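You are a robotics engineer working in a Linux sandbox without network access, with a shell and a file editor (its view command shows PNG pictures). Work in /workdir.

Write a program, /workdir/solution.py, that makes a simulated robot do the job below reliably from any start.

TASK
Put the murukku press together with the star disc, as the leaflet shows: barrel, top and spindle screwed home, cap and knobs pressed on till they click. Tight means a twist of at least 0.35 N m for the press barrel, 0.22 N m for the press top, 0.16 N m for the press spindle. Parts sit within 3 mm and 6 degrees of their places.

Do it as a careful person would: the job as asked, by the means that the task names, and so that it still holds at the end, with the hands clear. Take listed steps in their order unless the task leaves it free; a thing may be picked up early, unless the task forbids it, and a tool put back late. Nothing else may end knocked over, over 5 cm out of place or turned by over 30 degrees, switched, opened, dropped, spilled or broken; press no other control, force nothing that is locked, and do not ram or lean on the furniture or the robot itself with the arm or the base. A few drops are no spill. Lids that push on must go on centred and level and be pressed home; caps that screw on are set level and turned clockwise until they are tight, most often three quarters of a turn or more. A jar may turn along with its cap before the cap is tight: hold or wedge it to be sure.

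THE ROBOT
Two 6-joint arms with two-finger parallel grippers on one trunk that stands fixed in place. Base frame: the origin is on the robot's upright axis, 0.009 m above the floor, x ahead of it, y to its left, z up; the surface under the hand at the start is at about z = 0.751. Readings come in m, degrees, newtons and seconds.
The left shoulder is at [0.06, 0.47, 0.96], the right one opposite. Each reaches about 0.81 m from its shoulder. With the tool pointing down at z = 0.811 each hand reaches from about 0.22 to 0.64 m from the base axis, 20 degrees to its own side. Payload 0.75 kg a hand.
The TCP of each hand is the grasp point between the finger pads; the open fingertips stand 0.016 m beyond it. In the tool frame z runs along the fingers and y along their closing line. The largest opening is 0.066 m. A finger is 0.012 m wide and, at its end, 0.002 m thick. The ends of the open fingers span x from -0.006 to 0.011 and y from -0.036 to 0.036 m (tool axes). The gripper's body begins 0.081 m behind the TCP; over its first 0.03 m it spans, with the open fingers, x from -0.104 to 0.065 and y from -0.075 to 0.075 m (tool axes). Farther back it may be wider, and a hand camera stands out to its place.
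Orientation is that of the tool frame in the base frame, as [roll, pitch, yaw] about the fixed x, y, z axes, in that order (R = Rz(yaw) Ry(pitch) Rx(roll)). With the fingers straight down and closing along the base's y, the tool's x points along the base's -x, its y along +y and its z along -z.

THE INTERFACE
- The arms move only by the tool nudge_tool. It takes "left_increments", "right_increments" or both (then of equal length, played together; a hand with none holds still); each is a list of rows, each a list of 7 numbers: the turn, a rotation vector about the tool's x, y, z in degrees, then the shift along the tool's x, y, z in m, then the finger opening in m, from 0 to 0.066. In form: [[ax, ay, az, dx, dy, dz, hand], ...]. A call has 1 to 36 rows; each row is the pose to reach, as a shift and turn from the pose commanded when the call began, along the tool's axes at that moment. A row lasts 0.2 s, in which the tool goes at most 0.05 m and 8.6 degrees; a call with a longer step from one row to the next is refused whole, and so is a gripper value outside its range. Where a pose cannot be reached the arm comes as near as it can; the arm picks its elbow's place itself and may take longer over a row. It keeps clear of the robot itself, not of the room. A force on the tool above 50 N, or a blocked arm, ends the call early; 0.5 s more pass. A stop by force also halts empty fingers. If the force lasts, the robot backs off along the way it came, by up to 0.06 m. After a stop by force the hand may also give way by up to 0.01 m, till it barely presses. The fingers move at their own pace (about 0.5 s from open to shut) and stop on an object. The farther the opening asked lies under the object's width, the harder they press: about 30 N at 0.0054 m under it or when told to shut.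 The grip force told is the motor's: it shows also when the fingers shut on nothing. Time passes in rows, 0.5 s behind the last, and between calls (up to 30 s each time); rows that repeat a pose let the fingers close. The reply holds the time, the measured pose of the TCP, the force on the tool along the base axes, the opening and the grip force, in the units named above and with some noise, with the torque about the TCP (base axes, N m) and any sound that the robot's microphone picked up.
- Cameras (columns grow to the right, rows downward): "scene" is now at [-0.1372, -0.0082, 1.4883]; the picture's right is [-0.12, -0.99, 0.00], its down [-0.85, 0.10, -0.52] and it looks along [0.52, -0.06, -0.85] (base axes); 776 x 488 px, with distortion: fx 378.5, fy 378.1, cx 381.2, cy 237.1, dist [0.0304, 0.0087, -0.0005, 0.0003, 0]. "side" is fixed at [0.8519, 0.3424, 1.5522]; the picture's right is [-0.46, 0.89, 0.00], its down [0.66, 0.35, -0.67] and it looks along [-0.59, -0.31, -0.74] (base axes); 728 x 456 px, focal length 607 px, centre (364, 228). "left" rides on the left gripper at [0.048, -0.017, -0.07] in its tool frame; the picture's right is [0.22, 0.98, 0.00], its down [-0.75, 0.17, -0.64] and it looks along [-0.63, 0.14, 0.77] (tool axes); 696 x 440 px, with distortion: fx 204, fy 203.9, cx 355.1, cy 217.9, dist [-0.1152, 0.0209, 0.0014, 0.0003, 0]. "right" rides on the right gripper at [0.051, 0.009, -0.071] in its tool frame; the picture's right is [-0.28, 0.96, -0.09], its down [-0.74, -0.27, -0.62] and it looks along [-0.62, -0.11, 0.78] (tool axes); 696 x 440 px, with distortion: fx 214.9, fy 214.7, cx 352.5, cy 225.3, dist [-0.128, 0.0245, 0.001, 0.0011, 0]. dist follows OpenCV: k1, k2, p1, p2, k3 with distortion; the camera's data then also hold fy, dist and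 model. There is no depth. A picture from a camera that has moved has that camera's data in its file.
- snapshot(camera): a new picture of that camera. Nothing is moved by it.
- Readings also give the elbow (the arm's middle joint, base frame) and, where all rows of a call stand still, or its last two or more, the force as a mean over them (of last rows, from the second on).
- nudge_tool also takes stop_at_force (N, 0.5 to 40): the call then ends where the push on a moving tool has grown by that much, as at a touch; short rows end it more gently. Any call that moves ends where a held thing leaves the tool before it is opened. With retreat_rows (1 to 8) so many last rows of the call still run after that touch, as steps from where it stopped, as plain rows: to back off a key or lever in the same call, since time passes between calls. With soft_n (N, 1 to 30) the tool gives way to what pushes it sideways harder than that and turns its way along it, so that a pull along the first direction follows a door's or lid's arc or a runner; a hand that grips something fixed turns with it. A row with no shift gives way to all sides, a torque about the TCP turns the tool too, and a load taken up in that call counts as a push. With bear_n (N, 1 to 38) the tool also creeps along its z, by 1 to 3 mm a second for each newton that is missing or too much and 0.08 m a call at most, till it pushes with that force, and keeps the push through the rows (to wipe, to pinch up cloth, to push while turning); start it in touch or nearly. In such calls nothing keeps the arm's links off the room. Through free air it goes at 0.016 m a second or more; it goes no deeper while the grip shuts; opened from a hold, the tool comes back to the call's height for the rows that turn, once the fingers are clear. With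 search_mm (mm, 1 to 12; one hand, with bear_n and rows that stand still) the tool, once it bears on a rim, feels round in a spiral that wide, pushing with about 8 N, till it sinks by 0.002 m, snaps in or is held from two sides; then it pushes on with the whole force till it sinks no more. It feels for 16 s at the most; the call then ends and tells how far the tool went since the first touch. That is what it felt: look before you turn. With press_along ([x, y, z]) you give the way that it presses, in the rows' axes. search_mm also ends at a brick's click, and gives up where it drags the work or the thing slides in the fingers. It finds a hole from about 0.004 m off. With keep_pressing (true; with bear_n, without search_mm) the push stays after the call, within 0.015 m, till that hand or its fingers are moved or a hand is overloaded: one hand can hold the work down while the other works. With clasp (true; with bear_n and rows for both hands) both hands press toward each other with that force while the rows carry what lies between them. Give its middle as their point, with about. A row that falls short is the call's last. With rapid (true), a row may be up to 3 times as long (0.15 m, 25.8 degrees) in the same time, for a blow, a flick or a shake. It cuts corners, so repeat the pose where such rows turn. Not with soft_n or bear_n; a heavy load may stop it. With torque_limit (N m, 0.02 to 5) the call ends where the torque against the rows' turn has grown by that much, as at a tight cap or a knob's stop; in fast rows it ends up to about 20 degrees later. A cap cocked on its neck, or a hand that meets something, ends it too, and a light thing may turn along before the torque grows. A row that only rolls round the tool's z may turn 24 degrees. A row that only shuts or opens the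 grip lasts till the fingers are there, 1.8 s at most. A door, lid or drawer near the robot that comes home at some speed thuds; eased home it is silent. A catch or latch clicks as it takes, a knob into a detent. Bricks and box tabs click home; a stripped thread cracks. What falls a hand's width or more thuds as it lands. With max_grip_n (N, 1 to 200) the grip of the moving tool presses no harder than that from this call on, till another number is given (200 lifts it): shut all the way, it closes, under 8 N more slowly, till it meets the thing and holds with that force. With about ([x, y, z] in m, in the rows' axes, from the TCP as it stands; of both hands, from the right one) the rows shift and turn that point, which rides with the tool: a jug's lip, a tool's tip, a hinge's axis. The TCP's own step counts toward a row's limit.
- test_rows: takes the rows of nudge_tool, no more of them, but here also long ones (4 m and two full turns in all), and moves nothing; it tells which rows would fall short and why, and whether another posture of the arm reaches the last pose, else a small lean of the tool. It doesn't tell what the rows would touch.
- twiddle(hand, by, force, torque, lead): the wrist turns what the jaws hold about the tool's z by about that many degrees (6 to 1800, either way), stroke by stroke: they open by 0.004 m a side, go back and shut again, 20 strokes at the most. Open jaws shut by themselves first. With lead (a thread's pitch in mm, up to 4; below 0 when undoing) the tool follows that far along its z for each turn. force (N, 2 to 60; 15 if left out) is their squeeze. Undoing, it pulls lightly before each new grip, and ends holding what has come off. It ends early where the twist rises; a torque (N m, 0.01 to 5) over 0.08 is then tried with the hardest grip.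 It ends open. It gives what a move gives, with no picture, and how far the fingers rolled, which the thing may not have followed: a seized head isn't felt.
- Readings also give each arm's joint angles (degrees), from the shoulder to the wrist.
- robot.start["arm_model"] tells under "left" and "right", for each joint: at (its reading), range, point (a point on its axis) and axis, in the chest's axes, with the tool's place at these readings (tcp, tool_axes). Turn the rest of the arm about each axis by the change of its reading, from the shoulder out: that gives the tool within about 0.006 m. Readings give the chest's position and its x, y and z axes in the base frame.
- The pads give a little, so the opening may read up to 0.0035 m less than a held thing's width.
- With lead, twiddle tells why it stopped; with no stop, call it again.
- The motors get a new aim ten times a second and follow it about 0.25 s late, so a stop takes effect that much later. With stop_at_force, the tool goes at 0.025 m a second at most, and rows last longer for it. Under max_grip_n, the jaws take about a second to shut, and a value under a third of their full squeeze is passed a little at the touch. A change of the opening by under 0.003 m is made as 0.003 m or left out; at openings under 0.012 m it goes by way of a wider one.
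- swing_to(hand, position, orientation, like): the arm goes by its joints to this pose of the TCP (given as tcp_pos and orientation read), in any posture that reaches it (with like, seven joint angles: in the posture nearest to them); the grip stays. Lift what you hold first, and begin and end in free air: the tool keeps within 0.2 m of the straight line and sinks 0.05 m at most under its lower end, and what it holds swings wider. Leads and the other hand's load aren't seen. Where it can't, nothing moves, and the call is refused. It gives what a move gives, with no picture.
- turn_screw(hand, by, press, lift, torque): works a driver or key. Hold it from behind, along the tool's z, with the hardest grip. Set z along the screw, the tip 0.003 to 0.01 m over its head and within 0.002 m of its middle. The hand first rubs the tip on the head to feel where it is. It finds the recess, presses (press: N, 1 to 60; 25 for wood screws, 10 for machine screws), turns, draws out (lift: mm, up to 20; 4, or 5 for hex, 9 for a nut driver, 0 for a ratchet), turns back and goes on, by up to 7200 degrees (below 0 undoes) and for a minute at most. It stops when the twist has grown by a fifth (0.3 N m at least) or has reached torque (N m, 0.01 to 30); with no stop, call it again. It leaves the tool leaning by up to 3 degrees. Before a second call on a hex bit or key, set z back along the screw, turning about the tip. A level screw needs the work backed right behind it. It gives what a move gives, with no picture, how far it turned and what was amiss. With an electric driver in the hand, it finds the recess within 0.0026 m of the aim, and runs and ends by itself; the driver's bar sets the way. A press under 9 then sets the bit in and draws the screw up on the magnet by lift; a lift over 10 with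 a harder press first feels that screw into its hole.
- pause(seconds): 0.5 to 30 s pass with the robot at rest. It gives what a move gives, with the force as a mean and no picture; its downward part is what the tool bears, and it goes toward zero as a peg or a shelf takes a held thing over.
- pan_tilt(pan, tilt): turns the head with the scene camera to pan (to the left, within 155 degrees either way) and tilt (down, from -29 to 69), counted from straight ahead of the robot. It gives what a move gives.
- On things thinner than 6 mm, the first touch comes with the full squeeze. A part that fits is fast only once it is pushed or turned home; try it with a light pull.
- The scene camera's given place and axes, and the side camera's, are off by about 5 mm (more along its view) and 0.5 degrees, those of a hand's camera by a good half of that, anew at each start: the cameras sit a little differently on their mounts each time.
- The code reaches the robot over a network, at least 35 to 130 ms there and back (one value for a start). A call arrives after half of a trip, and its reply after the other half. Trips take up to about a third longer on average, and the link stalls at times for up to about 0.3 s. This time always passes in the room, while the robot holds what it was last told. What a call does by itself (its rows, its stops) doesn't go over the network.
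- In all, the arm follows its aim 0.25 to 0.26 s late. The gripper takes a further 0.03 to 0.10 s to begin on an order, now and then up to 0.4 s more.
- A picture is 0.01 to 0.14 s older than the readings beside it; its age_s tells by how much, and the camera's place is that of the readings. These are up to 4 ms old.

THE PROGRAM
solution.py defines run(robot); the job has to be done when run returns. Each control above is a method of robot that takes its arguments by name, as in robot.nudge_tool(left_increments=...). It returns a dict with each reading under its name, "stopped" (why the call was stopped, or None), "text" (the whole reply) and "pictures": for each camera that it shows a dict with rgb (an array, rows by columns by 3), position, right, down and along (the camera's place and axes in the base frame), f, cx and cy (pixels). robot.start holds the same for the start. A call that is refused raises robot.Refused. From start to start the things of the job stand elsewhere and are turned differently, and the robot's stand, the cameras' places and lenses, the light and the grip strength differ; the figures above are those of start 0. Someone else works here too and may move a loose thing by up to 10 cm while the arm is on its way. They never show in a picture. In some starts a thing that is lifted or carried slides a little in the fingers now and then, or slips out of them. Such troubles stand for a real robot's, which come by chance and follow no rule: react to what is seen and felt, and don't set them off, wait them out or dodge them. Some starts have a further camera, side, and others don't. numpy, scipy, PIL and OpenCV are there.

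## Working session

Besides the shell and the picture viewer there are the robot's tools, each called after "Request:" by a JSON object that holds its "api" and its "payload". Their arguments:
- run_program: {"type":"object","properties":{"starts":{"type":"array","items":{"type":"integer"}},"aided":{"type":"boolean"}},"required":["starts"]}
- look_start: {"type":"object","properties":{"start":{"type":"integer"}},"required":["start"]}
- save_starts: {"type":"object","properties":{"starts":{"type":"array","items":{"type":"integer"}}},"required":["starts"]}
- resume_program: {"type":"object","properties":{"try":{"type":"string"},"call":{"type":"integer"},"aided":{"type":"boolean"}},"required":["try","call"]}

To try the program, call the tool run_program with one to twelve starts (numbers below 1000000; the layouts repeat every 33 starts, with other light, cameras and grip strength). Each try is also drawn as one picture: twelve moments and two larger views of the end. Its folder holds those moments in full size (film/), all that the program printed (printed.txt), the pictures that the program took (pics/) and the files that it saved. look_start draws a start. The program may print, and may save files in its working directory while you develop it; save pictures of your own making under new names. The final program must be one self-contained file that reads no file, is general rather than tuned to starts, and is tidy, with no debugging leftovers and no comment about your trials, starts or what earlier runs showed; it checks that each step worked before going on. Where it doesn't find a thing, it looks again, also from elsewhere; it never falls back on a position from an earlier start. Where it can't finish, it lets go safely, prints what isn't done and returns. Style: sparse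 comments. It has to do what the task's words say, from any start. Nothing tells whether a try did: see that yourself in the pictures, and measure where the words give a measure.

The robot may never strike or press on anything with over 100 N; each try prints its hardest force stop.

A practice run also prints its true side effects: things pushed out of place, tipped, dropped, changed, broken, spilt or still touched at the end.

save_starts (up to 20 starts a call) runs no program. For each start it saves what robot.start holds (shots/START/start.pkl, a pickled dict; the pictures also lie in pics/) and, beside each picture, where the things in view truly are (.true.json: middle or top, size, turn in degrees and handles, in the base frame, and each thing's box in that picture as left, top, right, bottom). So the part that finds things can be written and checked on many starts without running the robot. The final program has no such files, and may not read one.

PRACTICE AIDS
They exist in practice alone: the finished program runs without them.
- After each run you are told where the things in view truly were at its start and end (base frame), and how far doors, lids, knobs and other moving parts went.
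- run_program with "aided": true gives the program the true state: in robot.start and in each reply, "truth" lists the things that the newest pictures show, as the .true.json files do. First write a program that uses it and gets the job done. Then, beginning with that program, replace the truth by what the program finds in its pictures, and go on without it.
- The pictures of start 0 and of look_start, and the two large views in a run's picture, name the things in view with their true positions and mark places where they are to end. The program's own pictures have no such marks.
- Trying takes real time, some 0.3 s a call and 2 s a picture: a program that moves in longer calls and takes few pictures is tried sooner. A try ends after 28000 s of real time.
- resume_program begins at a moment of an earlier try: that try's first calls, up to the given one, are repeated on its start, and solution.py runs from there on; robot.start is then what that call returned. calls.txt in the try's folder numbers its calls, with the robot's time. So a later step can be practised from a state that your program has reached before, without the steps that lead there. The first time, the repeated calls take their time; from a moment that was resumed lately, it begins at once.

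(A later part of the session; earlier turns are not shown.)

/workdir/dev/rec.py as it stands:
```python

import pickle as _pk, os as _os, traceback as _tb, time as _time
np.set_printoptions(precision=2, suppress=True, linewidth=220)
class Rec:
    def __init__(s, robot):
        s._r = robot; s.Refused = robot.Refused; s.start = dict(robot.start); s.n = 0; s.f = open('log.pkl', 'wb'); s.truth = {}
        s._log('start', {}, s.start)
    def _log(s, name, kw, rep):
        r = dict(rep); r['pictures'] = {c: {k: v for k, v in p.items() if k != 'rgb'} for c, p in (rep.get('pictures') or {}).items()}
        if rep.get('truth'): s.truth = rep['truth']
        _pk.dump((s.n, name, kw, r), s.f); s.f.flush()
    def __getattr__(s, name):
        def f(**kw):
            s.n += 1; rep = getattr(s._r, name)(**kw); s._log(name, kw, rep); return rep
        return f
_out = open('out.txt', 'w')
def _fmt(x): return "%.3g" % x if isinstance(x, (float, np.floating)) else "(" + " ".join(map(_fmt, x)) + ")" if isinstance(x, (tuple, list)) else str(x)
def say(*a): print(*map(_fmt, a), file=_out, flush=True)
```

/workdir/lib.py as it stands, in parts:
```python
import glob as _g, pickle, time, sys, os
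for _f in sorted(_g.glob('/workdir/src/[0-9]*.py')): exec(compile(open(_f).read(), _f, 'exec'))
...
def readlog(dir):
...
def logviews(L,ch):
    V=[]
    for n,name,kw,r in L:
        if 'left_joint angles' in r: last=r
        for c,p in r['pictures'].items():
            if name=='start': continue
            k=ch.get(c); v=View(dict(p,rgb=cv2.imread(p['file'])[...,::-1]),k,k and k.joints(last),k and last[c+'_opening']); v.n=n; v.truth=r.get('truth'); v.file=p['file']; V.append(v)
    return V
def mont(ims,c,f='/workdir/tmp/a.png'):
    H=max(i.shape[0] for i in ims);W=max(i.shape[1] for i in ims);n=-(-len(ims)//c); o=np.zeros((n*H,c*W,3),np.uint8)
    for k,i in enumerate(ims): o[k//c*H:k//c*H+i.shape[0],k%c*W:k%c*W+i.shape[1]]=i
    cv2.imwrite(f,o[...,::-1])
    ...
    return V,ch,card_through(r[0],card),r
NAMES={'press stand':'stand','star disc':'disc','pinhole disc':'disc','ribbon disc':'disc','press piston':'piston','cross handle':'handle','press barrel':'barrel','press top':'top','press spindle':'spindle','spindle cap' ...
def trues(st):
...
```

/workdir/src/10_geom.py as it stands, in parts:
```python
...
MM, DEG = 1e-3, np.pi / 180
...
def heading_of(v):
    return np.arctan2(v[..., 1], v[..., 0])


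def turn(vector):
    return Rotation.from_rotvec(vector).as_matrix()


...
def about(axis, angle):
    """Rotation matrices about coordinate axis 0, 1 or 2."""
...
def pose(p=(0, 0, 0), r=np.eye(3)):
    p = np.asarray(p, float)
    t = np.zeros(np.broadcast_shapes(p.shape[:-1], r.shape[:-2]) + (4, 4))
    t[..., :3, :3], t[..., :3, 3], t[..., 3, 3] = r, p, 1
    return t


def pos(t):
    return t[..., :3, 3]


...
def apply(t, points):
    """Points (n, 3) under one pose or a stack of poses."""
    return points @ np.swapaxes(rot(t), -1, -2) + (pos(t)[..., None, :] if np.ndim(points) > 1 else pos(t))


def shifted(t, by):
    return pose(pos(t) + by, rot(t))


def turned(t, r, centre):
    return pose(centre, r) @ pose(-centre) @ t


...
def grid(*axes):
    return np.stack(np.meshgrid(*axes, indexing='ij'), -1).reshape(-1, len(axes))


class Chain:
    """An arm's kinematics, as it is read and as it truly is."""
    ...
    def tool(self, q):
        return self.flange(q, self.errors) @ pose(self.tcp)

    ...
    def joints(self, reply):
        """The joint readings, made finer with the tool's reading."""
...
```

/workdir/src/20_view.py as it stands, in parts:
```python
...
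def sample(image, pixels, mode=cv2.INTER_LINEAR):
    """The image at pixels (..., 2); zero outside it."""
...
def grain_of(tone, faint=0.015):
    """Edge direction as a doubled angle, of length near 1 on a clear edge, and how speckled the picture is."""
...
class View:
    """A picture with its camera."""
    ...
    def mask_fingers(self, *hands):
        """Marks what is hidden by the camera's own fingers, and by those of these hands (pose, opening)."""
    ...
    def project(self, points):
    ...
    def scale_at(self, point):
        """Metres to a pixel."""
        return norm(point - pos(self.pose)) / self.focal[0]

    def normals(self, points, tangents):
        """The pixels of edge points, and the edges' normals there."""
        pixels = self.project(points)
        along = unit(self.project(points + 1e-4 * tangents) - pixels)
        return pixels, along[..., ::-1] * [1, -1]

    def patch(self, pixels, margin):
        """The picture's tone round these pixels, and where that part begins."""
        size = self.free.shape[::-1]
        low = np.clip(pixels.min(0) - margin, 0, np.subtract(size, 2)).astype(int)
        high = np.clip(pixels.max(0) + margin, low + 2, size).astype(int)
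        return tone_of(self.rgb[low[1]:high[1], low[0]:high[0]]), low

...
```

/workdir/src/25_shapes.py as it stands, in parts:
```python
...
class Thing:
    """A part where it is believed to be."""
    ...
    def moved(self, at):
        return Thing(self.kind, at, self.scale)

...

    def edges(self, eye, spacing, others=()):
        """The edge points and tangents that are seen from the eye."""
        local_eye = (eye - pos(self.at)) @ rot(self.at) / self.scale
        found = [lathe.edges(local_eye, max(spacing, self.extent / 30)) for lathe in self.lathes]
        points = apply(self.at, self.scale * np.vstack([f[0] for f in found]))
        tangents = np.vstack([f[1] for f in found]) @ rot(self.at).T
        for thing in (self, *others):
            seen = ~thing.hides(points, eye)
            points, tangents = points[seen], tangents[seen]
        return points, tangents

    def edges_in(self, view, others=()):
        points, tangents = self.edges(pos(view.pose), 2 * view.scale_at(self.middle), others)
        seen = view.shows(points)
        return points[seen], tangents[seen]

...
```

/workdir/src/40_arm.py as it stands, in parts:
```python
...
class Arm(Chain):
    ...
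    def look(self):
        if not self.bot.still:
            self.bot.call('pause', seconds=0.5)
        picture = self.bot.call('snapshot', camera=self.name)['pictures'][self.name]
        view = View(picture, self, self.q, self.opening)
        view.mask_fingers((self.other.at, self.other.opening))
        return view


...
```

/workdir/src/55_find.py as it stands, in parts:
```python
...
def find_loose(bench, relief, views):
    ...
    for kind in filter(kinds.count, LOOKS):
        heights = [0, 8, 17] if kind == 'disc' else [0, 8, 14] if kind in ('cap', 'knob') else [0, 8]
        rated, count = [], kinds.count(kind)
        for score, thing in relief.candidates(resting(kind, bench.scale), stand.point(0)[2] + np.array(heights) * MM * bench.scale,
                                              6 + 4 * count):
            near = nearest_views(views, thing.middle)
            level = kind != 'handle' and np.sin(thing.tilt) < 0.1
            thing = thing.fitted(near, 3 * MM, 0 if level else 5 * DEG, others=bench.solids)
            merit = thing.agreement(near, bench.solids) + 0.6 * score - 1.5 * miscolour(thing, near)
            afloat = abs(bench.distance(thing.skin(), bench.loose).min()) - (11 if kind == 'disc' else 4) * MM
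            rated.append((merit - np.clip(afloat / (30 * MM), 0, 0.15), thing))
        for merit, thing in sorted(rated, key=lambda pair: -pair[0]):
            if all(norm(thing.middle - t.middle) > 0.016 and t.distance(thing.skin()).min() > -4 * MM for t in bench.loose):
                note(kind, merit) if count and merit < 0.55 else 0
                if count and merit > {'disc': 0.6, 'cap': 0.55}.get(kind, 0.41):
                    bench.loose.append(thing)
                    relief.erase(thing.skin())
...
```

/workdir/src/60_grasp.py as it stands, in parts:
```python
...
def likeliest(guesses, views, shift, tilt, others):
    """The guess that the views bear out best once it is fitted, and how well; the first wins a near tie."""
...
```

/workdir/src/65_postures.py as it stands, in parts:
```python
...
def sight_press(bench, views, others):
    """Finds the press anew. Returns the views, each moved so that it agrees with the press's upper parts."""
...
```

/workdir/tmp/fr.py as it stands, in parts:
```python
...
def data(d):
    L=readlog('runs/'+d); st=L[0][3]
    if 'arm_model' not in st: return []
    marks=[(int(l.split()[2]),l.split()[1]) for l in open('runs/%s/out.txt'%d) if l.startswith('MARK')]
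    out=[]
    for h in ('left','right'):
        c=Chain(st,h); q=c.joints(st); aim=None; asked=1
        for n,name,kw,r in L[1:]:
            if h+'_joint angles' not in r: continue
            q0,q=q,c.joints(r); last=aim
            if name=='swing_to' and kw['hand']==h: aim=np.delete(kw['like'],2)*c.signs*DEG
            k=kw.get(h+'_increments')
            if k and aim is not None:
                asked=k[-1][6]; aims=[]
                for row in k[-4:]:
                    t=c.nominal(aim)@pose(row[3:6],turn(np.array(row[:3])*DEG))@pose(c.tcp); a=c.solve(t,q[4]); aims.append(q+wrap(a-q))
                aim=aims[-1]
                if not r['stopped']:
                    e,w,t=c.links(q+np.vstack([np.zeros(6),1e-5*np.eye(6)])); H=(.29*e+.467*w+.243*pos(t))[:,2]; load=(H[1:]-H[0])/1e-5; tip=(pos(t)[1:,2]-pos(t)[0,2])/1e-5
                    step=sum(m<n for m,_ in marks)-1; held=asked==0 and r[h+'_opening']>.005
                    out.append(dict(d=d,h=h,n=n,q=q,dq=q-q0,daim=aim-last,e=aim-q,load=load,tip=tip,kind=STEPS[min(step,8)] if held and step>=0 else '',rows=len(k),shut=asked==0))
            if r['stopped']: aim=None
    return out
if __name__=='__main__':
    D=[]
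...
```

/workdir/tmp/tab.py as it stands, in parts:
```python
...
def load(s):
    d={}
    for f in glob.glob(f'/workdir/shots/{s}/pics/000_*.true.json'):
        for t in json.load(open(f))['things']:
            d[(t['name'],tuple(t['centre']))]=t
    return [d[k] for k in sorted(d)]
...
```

```bash
cd /workdir && awk '/==== spindle/{p=1} /INSPECT/{p=0} p' runs/037_start16/out.txt | tr -s ' ' | cut -c1-110 | head -32; cat tmp/pics.py; ./py tmp/pics.py 037_start16 1 597 598 611 612; sed -n 60,143p src/20_view.py
```

```text
==== spindle
 grasp 2.47 right (55 22 4) 80 False
 likeliest 0 0.309 0.309 0.0996 [ 0.2 -0.6 -0. ]
 likeliest 0 0.318 0.318 0.134 [-0. -0.1 -0.1]
 at [-0.2 0.1 0.3]
 grip 0.125
 watch left 0.13 10 -120 15 0.417 1
 press 0.406 0.406 1 [ 0.6 -0.6] [1.7 0. ]
 likeliest 9 0.155 0.201 -0.00202 [2.3 5.1 2.2]
 load 598 [ 9.2 23.4 32.1] 25.4 T [ 1 1 192] y-42 t5 S [520 -71] y-143
 watch left 0.13 22 -150 15 0.00826 1
 press 0.419 0.419 1 [0.5 0.6] [1.2 0.9]
 likeliest 0 0.219 0.219 0.0556 [ 1.5 1.6 -0.5]
 load 609 [ 0.9 1.4 24.2] 1.82 T [ -2 -6 191] y-40 t20 S [520 -71] y-143
 press 0.414 0.414 1 [-0.1 -0. ] [1.3 0.8]
 likeliest 0 0.175 0.175 0.0859 [-0.1 0.4 0.1]
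 load 612 [-0. 1.5 9.2] 0.602 T [ -3 -7 176] y-41 t18 S [520 -71] y-143
 settled True [0.1 0.2 2.9]
 down [-0.1 0.2 2. ] -1.3
 down [0.5 0.9 2. ] -1.6
 down [-0.4 -1. -2.1] -2.4
 down [ 0.5 -0.9 -5.4] -2.6
 press 0.4 0.4 1 [0.4 0. ] [1. 0.1]
 likeliest 0 0.0907 0.0907 0.0177 [ 0.3 -0.1 -0.5]
 load 624 [ 1. -1.9 -5.9] 1.46 T [ -3 -10 161] y-42 t17 S [520 -71] y-143
TROUBLE 624 it is not seen in the fingers T [ -3 -10 161] y-42 t17 S [520 -71] y-143
 watch left 0.13 22 0 15 0.0454 1
 watch right 0.13 22 90 15 2.24e-05 1
 press 0.415 0.415 1 [-0.2 0.4] [1.2 0.8]
 likeliest 0 -0.00966 -0.00966 -0.00966 [0.5 0.1 0.3]
from lib import *
import glob
L=readlog(sorted(glob.glob('runs/%s*'%sys.argv[1]))[0]); f=float(sys.argv[2]); ims=[]
for n in sys.argv[3:]:
    for l in L:
        if l[0]==int(n):
            for p in l[3]['pictures'].values(): ims.append(cv2.resize(cv2.imread(p['file'])[...,::-1],None,fx=f,fy=f,interpolation=cv2.INTER_AREA))
mont(ims,min(len(ims),2 if f>.55 else 3))

    def project(self, points):
        c = (points - pos(self.pose)) @ rot(self.pose)
        depth = np.maximum(c[..., 2], 1e-3)
        x, y = c[..., 0] / depth, c[..., 1] / depth
        k1, k2, p1, p2, k3 = self.dist
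        r = x * x + y * y
        gain = 1 + r * (k1 + r * (k2 + r * k3))
        u = np.stack([x * gain + 2 * p1 * x * y + p2 * (r + 2 * x * x),
                      y * gain + 2 * p2 * x * y + p1 * (r + 2 * y * y)], -1) * self.focal + self.centre
        return np.where(((depth < 0.004) | (r > 9))[..., None], -1e4, u)

    def rays(self, pixels):
        flat = ((np.asarray(pixels, float) - self.centre) / self.focal).reshape(-1, 1, 2)
        xy = cv2.undistortPointsIter(flat, np.eye(3), self.dist, None, None, (3, 30, 1e-6))[:, 0]
        return (unit(np.c_[xy, np.ones(len(xy))]) @ rot(self.pose).T).reshape(np.shape(pixels)[:-1] + (3,))

    def shows(self, points):
        return sample(self.free, self.project(points), cv2.INTER_NEAREST) > 0

    def scale_at(self, point):
        """Metres to a pixel."""
        return norm(point - pos(self.pose)) / self.focal[0]

    def normals(self, points, tangents):
        """The pixels of edge points, and the edges' normals there."""
        pixels = self.project(points)
        along = unit(self.project(points + 1e-4 * tangents) - pixels)
        return pixels, along[..., ::-1] * [1, -1]

    def patch(self, pixels, margin):
        """The picture's tone round these pixels, and where that part begins."""
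        size = self.free.shape[::-1]
        low = np.clip(pixels.min(0) - margin, 0, np.subtract(size, 2)).astype(int)
        high = np.clip(pixels.max(0) + margin, low + 2, size).astype(int)
        return tone_of(self.rgb[low[1]:high[1], low[0]:high[0]]), low

    def edge_match(self, points, tangents):
        pixels, n = self.normals(points, tangents)
        tone, corner = self.patch(pixels, 5)
        grain = sample(np.dstack(grain_of(tone)), pixels - corner)
        return grain[..., 0] * (n[..., 0] ** 2 - n[..., 1] ** 2) + grain[..., 1] * 2 * n[..., 0] * n[..., 1]

    def nearest_edges(self, pixels, normals, reach):
        """How far along each normal the likeliest edge lies, and how clear it is."""
        offsets = np.arange(-np.ceil(2 * reach + 2), np.ceil(2 * reach + 2) + 0.1, 0.5)
        line = pixels[:, None] + offsets[:, None] * normals[:, None]
        aside = normals[:, None, ::-1] * [1, -1]
        tone, corner = self.patch(pixels, offsets[-1] + 5)
        light = np.exp(sum(sample(tone, line - corner + k * aside, cv2.INTER_CUBIC) for k in (-1, 0, 1)) / 3)
        slope = np.sqrt(((light[:, 2:] - light[:, :-2]) ** 2).mean(2))
        before, here, after = slope[:, :-2], slope[:, 1:-1], slope[:, 2:]
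        peak = (here >= before) & (here > after) & (sample(self.free, line[:, 2:-2], cv2.INTER_NEAREST) > 0)
        where = offsets[2:-2] + 0.25 * (after - before) / np.maximum(2 * here - before - after, 1e-6) * peak
        contrast = here / light[:, 2:-2].mean(2)
        clear = peak * contrast ** 2 / (contrast ** 2 + 0.02 ** 2)
        best = np.arange(len(pixels)), np.argmax(clear * contrast ** 0.3 * np.exp(-0.5 * (where / reach) ** 2), 1)
        return where[best], clear[best]


def fit_edges(edges, x, spread, reaches):
    """Moves parameters x till a model's edges lie on the pictures'. Returns them and their covariance.

    edges(x) yields (view, place, tangents), where place(x) gives the edge points."""
    centre, spread = np.array(x, float), np.asarray(spread, float)
    x, cover = centre.copy(), np.diag(spread ** 2)
    for reach in reaches:
        rows, misses, weights = [np.zeros((0, len(x)))], [[]], [[]]
        for view, place, tangents in edges(x):
            if len(tangents):
                pixels, normals = view.normals(place(x), tangents)
                miss, weight = view.nearest_edges(pixels, normals, reach)
                moved = view.project(np.array([place(x + d) for d in np.diag(spread * 1e-3)]))
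                rows.append(((moved - pixels) * normals).sum(2).T * 1e3)
                misses.append(miss)
                weights.append(weight)
        rows, misses, weights = np.vstack(rows), np.concatenate(misses), np.concatenate(weights)
        step = np.zeros(len(x))
        for width in (1.0, 0.6, 0.4, 0.4):
            w = weights / (1 + ((misses - rows @ step) / max(reach * width, 0.6)) ** 2) ** 2
            inv = np.linalg.inv((rows.T * w) @ rows + np.eye(len(x)))
            step = inv @ ((rows.T * w) @ misses - (x - centre) / spread)
        x, cover = x + step * spread, inv * np.outer(spread, spread)
    return x, cover
```

View /workdir/tmp/a.png

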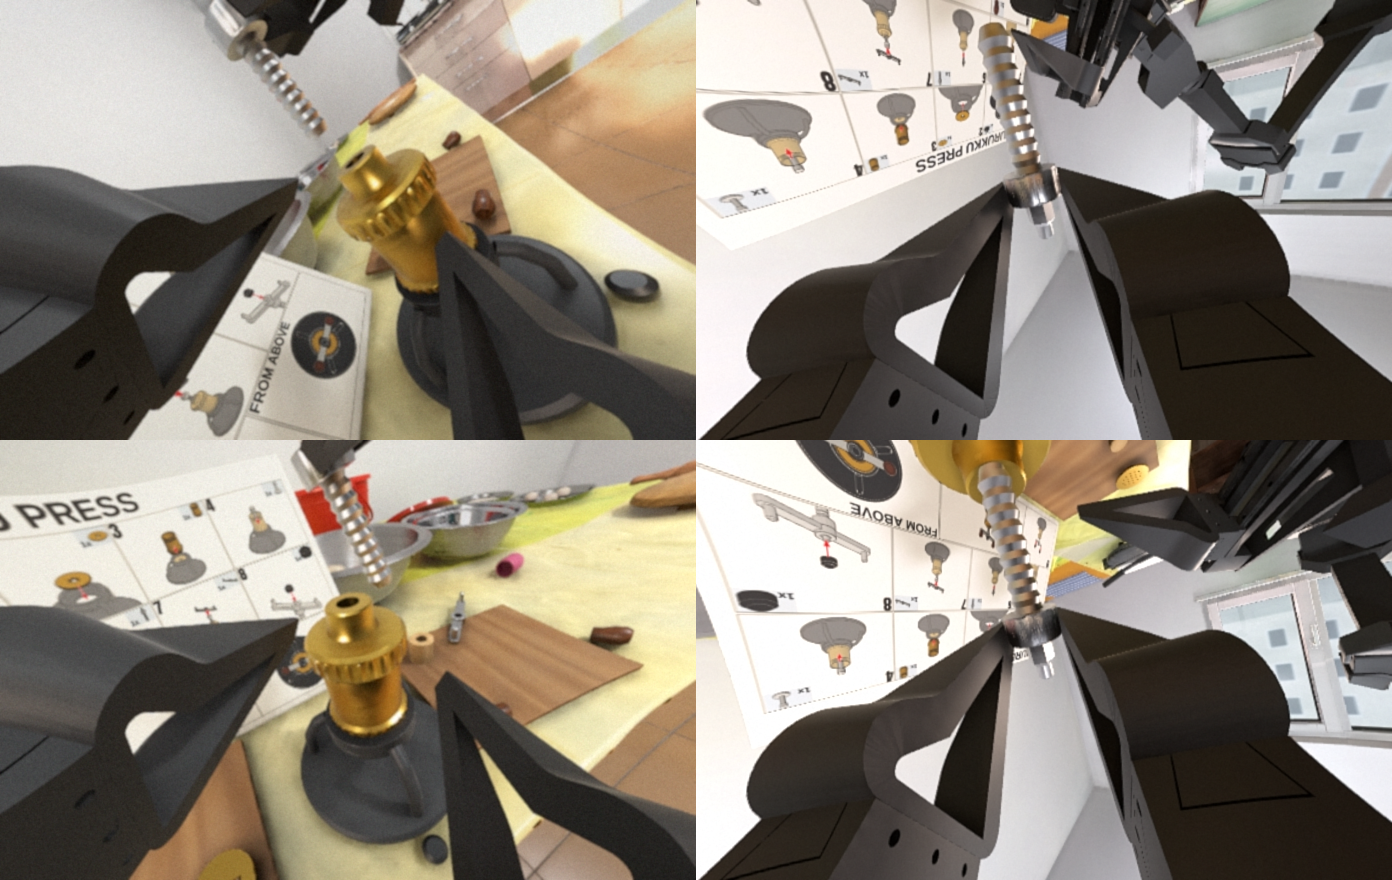

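```bash
cd /workdir && cat > tmp/e4.py <<'EOF'
from tmp.ed import *
fun('20', 'edge_match', '''
    def edge_match(self, points, tangents, blur=0):
        pixels, n = self.normals(points, tangents)
        tone, corner = self.patch(pixels.reshape(-1, 2), 5)
        grain = np.dstack(grain_of(tone)[:2])
        grain = sample(cv2.GaussianBlur(grain, (0, 0), blur) if blur else grain, pixels - corner)
        return grain[..., 0] * (n[..., 0] ** 2 - n[..., 1] ** 2) + grain[..., 1] * 2 * n[..., 0] * n[..., 1]
''')
sub('25', '''    def edges(self, eye, spacing, others=()):
        """The edge points and tangents that are seen from the eye."""
''', '''    def edges(self, eye, spacing, others=(), striped=False):
        """The edge points and tangents that are seen from the eye; if asked, with the stripes of the spindle's thread."""
''')
sub('25', """        points = apply(self.at, self.scale * np.vstack([f[0] for f in found]))
""", """        if striped and self.kind == 'spindle':
            angle, height = grid(heading_of(local_eye) + [-0.55, 0, 0.55], np.arange(3, 47, 1.7) * MM).T
            r = about(2, angle)
            found.append((5.5 * MM * r[..., 0] + height[:, None] * Z, r[..., 1] + 0.15 * Z))
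        points = apply(self.at, self.scale * np.vstack([f[0] for f in found]))
""")
sub('25', """    def edges_in(self, view, others=()):
        points, tangents = self.edges(pos(view.pose), 2 * view.scale_at(self.middle), others)
""", """    def edges_in(self, view, others=(), striped=False):
        points, tangents = self.edges(pos(view.pose), 2 * view.scale_at(self.middle), others, striped)
""")
fun('25', 'agreement', '''
    def agreement(self, views, others=(), moves=np.eye(4), blur=0):
        """How well the views' edges bear the thing out, from 0 to 1; or that after each of some small moves."""
        edges = [(view, *self.edges_in(view, others, True)) for view in views]
        matches = [view.edge_match(apply(moves, p), t, blur).sum(-1) for view, p, t in edges if len(p)]
        return sum(matches, 0 * moves[..., 0, 0]) / (10 + sum(len(p) for _, p, _ in edges))
''')
EOF
cp -r src tmp/src_037; ./py tmp/e4.py; cat > tmp/ld.py <<'EOF'
from lib import *
import re,glob
N={'disc':'star disc','piston':'press piston','handle':'cross handle','barrel':'press barrel','top':'press top','spindle':'press spindle','cap':'spindle cap','knob':'wooden knob'}
def cases(d,what='load',first=True):
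    L=readlog('runs/'+d); st=L[0][3]; ch={n:Chain(st,n) for n in('left','right')}; out=[]; new=False
    for line in open('runs/%s/out.txt'%d):
        w=line.split()
        if not w: continue
        if w[0]=='MARK':
            S=pickle.load(open('runs/%s/mark_%s.pkl'%(d,w[2]),'rb'))
            for c,a in zip(ch.values(),S[9]): c.errors=a['errors']
            s0=[t for l in L[:int(w[2])+1] for t in l[3].get('truth') or [] if t['name']=='press stand'][-1]['centre']
        if w[0]=='====': kind=w[1]
        if w[0]=='grasp': arm=w[2]; hold=float(w[3][1:]); new=True
        if w[0]==what and (new or not first):
            new=False; n=int(w[1]); V=[]
            last=[l[3] for l in L[:n] if 'left_joint angles' in l[3]][-1]
            for l in L[n-1:n+1]:
                for c,p in l[3]['pictures'].items():
                    if l[1]!='snapshot': continue
                    o='left' if c=='right' else 'right'
                    v=View(dict(p,rgb=cv2.imread(p['file'])[...,::-1]),ch[c],ch[c].joints(last),last[c+'_opening']); v.mask_fingers((ch[o].tool(ch[o].joints(last)),last[o+'_opening'])); V.append(v)
            T=[l[3]['truth'] for l in L[:n+1] if l[3].get('truth') and {'press stand',N[kind]}<={t['name'] for t in l[3]['truth']}][-1]
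            s1=[t for t in T if t['name']=='press stand'][0]['centre']; p=max([t for t in T if t['name']==N[kind]],key=lambda t:t['centre'][2])
            out.append(dict(d=d,n=n,kind=kind,hold=hold,tool=ch[arm].tool(ch[arm].joints(last)),views=V,press=[Thing(k,shifted(at,np.subtract(s1,s0)),s) for k,at,s in S[6]],rel=np.subtract(p['centre'],s1),tilt=p['tilt'],yaw=p['yaw'],scale=S[3]))
    return out
RUNS=['032_start6','034_start1','034_start17','036_start0','036_start17','037_start6','037_start16']
if __name__=='__main__':
    C=[c for d in RUNS for c in cases(d)]
    class B: lost=False
    for c in C:
        b=B(); b.press=c['press']; t=Thing(c['kind'],pose(r=about(2,c['yaw']*DEG)),c['scale']); t=t.moved(shifted(t.at,b.press[0].middle+c['rel']-t.middle))
        c['raw']=c['views']; c['views']=sight_press(b,c['views'],[t]); c['press']=b.press; t=t.moved(shifted(t.at,b.press[0].middle+c['rel']-t.middle)); 
        G=[t.moved(turned(t.at,turn(np.array([x,y,0])*DEG),t.middle)) for x,y in grid([0,-4,4],[0,-4,4])]
        f,s=likeliest(G,c['views'],2*MM,4*DEG,b.press); c['ref']=f
        print(c['d'],c['n'],c['kind'],'t',c['tilt'],'fit %.1f'%(f.tilt/DEG),(f.middle-t.middle)/MM,'%.2f'%s) if c['kind']=='spindle' or s<.4 or c['tilt']>3 else 0
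    pickle.dump(C,open('tmp/ld.pkl','wb'))
EOF
sed -i 's/^import glob as _g/import glob as _g/' lib.py; ./py tmp/ld.py
```

```text
Traceback (most recent call last):
  File "/workdir/tmp/ld.py", line 29, in <module>
    C=[c for d in RUNS for c in cases(d)]
                                ~~~~~^^^
  File "/workdir/tmp/ld.py", line 25, in cases
    out.append(dict(d=d,n=n,kind=kind,hold=hold,tool=ch[arm].tool(ch[arm].joints(last)),views=V,press=[Thing(k,shifted(at,np.subtract(s1,s0)),s) for k,at,s in S[6]],rel=np.subtract(p['centre'],s1),tilt=p['tilt'],yaw=p['yaw'],scale=S[3]))
                                                                                                                                                               ^
UnboundLocalError: cannot access local variable 'S' where it is not associated with a value
```

```bash
cd /workdir && sed -i "s/'032_start6',//" tmp/ld.py && ./py tmp/ld.py
```

```text
034_start1 289 top t 1 fit 0.4 [-1.37 -1.04  0.26] 0.18
034_start1 429 spindle t 1 fit 5.7 [-2.07 -0.41  1.17] 0.32
034_start1 799 knob t 1 fit 7.8 [1.68 0.03 0.19] 0.12
034_start17 252 barrel t 0 fit 1.8 [-1.39  0.32  0.3 ] 0.26
034_start17 447 piston t 0 fit 2.2 [-0.41  0.24 -0.3 ] 0.05
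034_start17 701 spindle t 0 fit 0.4 [-0.63  0.28  0.42] 0.17
036_start0 150 barrel t 1 fit 0.8 [ 0.55 -0.46  0.16] 0.39
036_start0 423 spindle t 1 fit 0.7 [ 0.27  0.69 -0.39] 0.12
036_start17 142 barrel t 1 fit 0.5 [ 0.47 -0.47  0.16] 0.22
036_start17 573 spindle t 1 fit 0.1 [-0.03  0.52  0.12] 0.17Traceback (most recent call last):
  File "/workdir/tmp/ld.py", line 33, in <module>
    c['raw']=c['views']; c['views']=sight_press(b,c['views'],[t]); c['press']=b.press; t=t.moved(shifted(t.at,b.press[0].middle+c['rel']-t.middle));
                                    ~~~~~~~~~~~^^^^^^^^^^^^^^^^^^
  File "/workdir/src/65_postures.py", line 53, in sight_press
    raise Trouble('the press is not where it was')
lib.Trouble: the press is not where it was
```

```bash
cd /workdir && cat > tmp/ld2.py <<'EOF'
from tmp.ld import *
C=[c for d in RUNS for c in cases(d)]
class B: lost=False
ims=[]
for c in C:
    b=B(); b.press=c['press']; t=Thing(c['kind'],pose(r=about(2,c['yaw']*DEG)),c['scale']); t=t.moved(shifted(t.at,b.press[0].middle+c['rel']-t.middle))
    c['raw']=c['views']
    try: c['views']=sight_press(b,c['views'],[t])
    except Trouble: print('lost',c['d'],c['n'],c['kind']); continue
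    c['press']=b.press; t=t.moved(shifted(t.at,b.press[0].middle+c['rel']-t.middle))
    G=[t.moved(turned(t.at,turn(np.array([x,y,0])*DEG),t.middle)) for x,y in grid([0,-4,4],[0,-4,4])]
    f,s=likeliest(G,c['views'],2*MM,4*DEG,b.press); c['ref']=f; c['s']=s
    if c['kind']=='spindle' or s<.3:
        print(c['d'],c['n'],c['kind'],len(c['views']),'%.2f'%s,'press %.2f'%[n for n in NOTES if n[0]=='   press'][-1][2])
        for v in c['views']:
            u=v.project(f.middle); M=np.array([[1.3,0,130-1.3*u[0]],[0,1.3,130-1.3*u[1]]]); im=cv2.warpAffine(v.rgb,M,(260,260))
            for p in (v.project(f.edges_in(v,[],True)[0])*1.3+M[:,2]).round().astype(int): cv2.circle(im,tuple(p.tolist()),0,(255,0,0))
            ims.append(im)
mont(ims[:24],6); pickle.dump([c for c in C if 'ref' in c],open('tmp/ld.pkl','wb'))
EOF
./py tmp/ld2.py
```

```text
034_start1 289 top 1 0.18 press 0.53
034_start1 429 spindle 1 0.32 press 0.46
034_start1 799 knob 1 0.12 press 0.15
034_start17 252 barrel 1 0.26 press 0.49
034_start17 447 piston 1 0.05 press 0.53
034_start17 701 spindle 2 0.17 press 0.41
036_start0 423 spindle 1 0.12 press 0.41
036_start17 142 barrel 1 0.22 press 0.51
036_start17 573 spindle 2 0.17 press 0.45
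lost 036_start17 1117 knob
lost 036_start17 1254 knob
037_start6 549 spindle 2 0.27 press 0.48
037_start6 1115 knob 1 0.19 press 0.20
037_start16 147 barrel 1 0.21 press 0.55
037_start16 311 piston 1 0.07 press 0.55
037_start16 452 top 1 0.06 press 0.54
lost 037_start16 598 spindle
```

View /workdir/tmp/a.png

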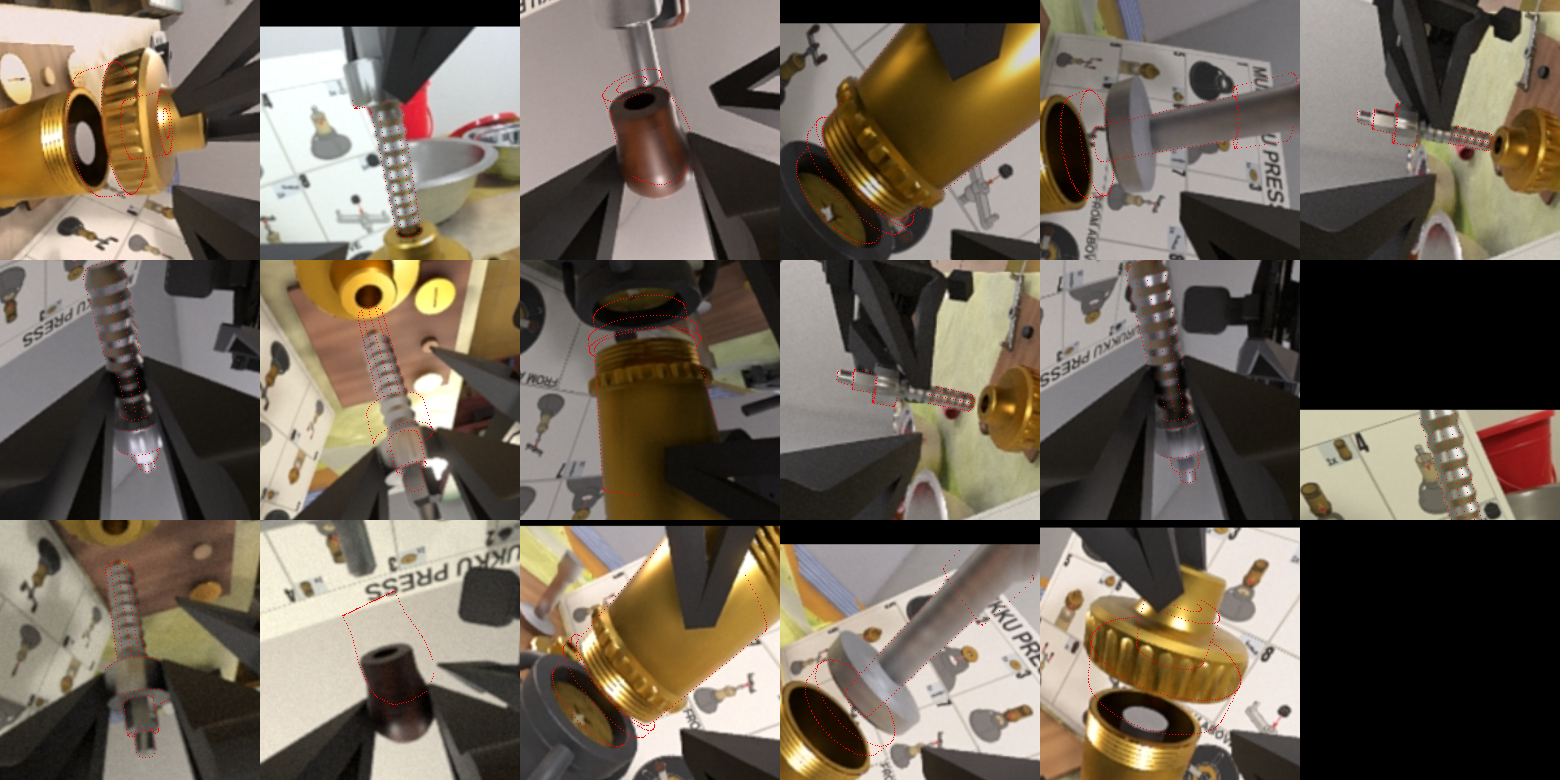

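```bash
cd /workdir && sed -i 's/L\[:int(w\[2\])+1\]/[l for l in L if l[0]<=int(w[2])]/; s/L\[:n\]/[l for l in L if l[0]<n]/; s/L\[n-1:n+1\]/[l for l in L if n-1<=l[0]<=n]/; s/L\[:n+1\]/[l for l in L if l[0]<=n]/' tmp/ld.py && ./py tmp/ld2.py; grep -c . runs/037_start16/calls.txt; ./py - <<'EOF'
from lib import *
L=readlog('runs/037_start16'); ns={l[0] for l in L}; print([n for n in range(L[-1][0]) if n not in ns])
EOF
```

```text
034_start1 429 spindle 2 0.34 press 0.47
034_start17 701 spindle 2 0.26 press 0.42
036_start0 423 spindle 2 0.27 press 0.49
036_start17 573 spindle 2 0.19 press 0.46
037_start6 549 spindle 2 0.27 press 0.48
037_start16 598 spindle 2 0.13 press 0.41
1574
[140, 589, 601]
```

View /workdir/tmp/a.png

```text
The path /workdir/tmp/a.png does not exist. Please provide a valid path.
```

```bash
cd /workdir && ls -la tmp/a.png tmp/ld.pkl; df -h /workdir | tail -1
```

```text
-rw-r--r-- 1 agent agent 107083266 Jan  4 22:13 tmp/ld.pkl
/dev/vda        252G  3.7G   78G   5% /ls: cannot access 'tmp/a.png': No such file or directory
```

```bash
cd /workdir && ls && wc -l src/*.py && ls tmp | head -100 && cat mk.sh && cat py
```

```text
__pycache__
dev
exp_base.py
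kin.py
lib.py
mk.sh
mont.py
off.py
pics
plot.py
py
runs
sfm.py
shots
show
solution.py
src
start0
tmp
   197 src/10_geom.py
    22 src/15_hand.py
   144 src/20_view.py
   190 src/25_shapes.py
    24 src/26_parts.py
   151 src/30_calib.py
   186 src/40_arm.py
   128 src/45_bench.py
    55 src/50_survey.py
   240 src/55_find.py
   184 src/60_grasp.py
   138 src/65_postures.py
   403 src/70_fitting.py
    13 src/80_run.py
  2075 total
D.npy
b.png
b1.pkl
b11.pkl
b12.pkl
b15.pkl
b17.pkl
b3.pkl
b4.pkl
b5.pkl
b6.pkl
b7.pkl
cal.pkl
calls.py
d1.py
d2.py
d3.py
d4.py
d5.py
d6.py
d7.py
e.py
e1.py
e2.py
e3.py
e4.py
ed.py
f1.py
f2.py
fit.py
fr.pkl
fr.py
fr2.py
from
g1.npz
g1.py
g2.py
g3.py
g4.py
g5.py
g6.py
g7.py
g8.py
init0.pkl
init1.pkl
init2.pkl
jq.py
lag.pkl
ld.pkl
ld.py
ld2.py
ld6.py
m0.png
m1.png
m11.png
m12.png
m15.png
m17.png
m2.png
m3.png
m4.png
m5.png
m6.png
m7.png
mkinit.py
o1
o1.txt
o2
o2.txt
p1.py
p2.py
pics.py
rec1.pkl
rec11.pkl
rec12.pkl
rec15.pkl
rec17.pkl
rec3.pkl
rec4.pkl
rec5.pkl
rec6.pkl
rec7.pkl
resume.pkl
shape.py
shape2.py
snd.py
src_037
t1.py
t2.py
t3.py
t4.py
t5.py
t6.py
t6b.py
t7.py
t8.py
tab.py
things.pkl
tr.py
yaw.py
#!/bin/sh
cd /workdir && cat src/[0-9]*.py dev/rec.py "$@" > solution.py && python -m py_compile solution.py
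#!/bin/sh
cd /workdir; rm -f tmp/a.png; OMP_NUM_THREADS=1 OPENBLAS_NUM_THREADS=1 PYTHONPATH=/workdir:$PYTHONPATH exec python "$@"
```

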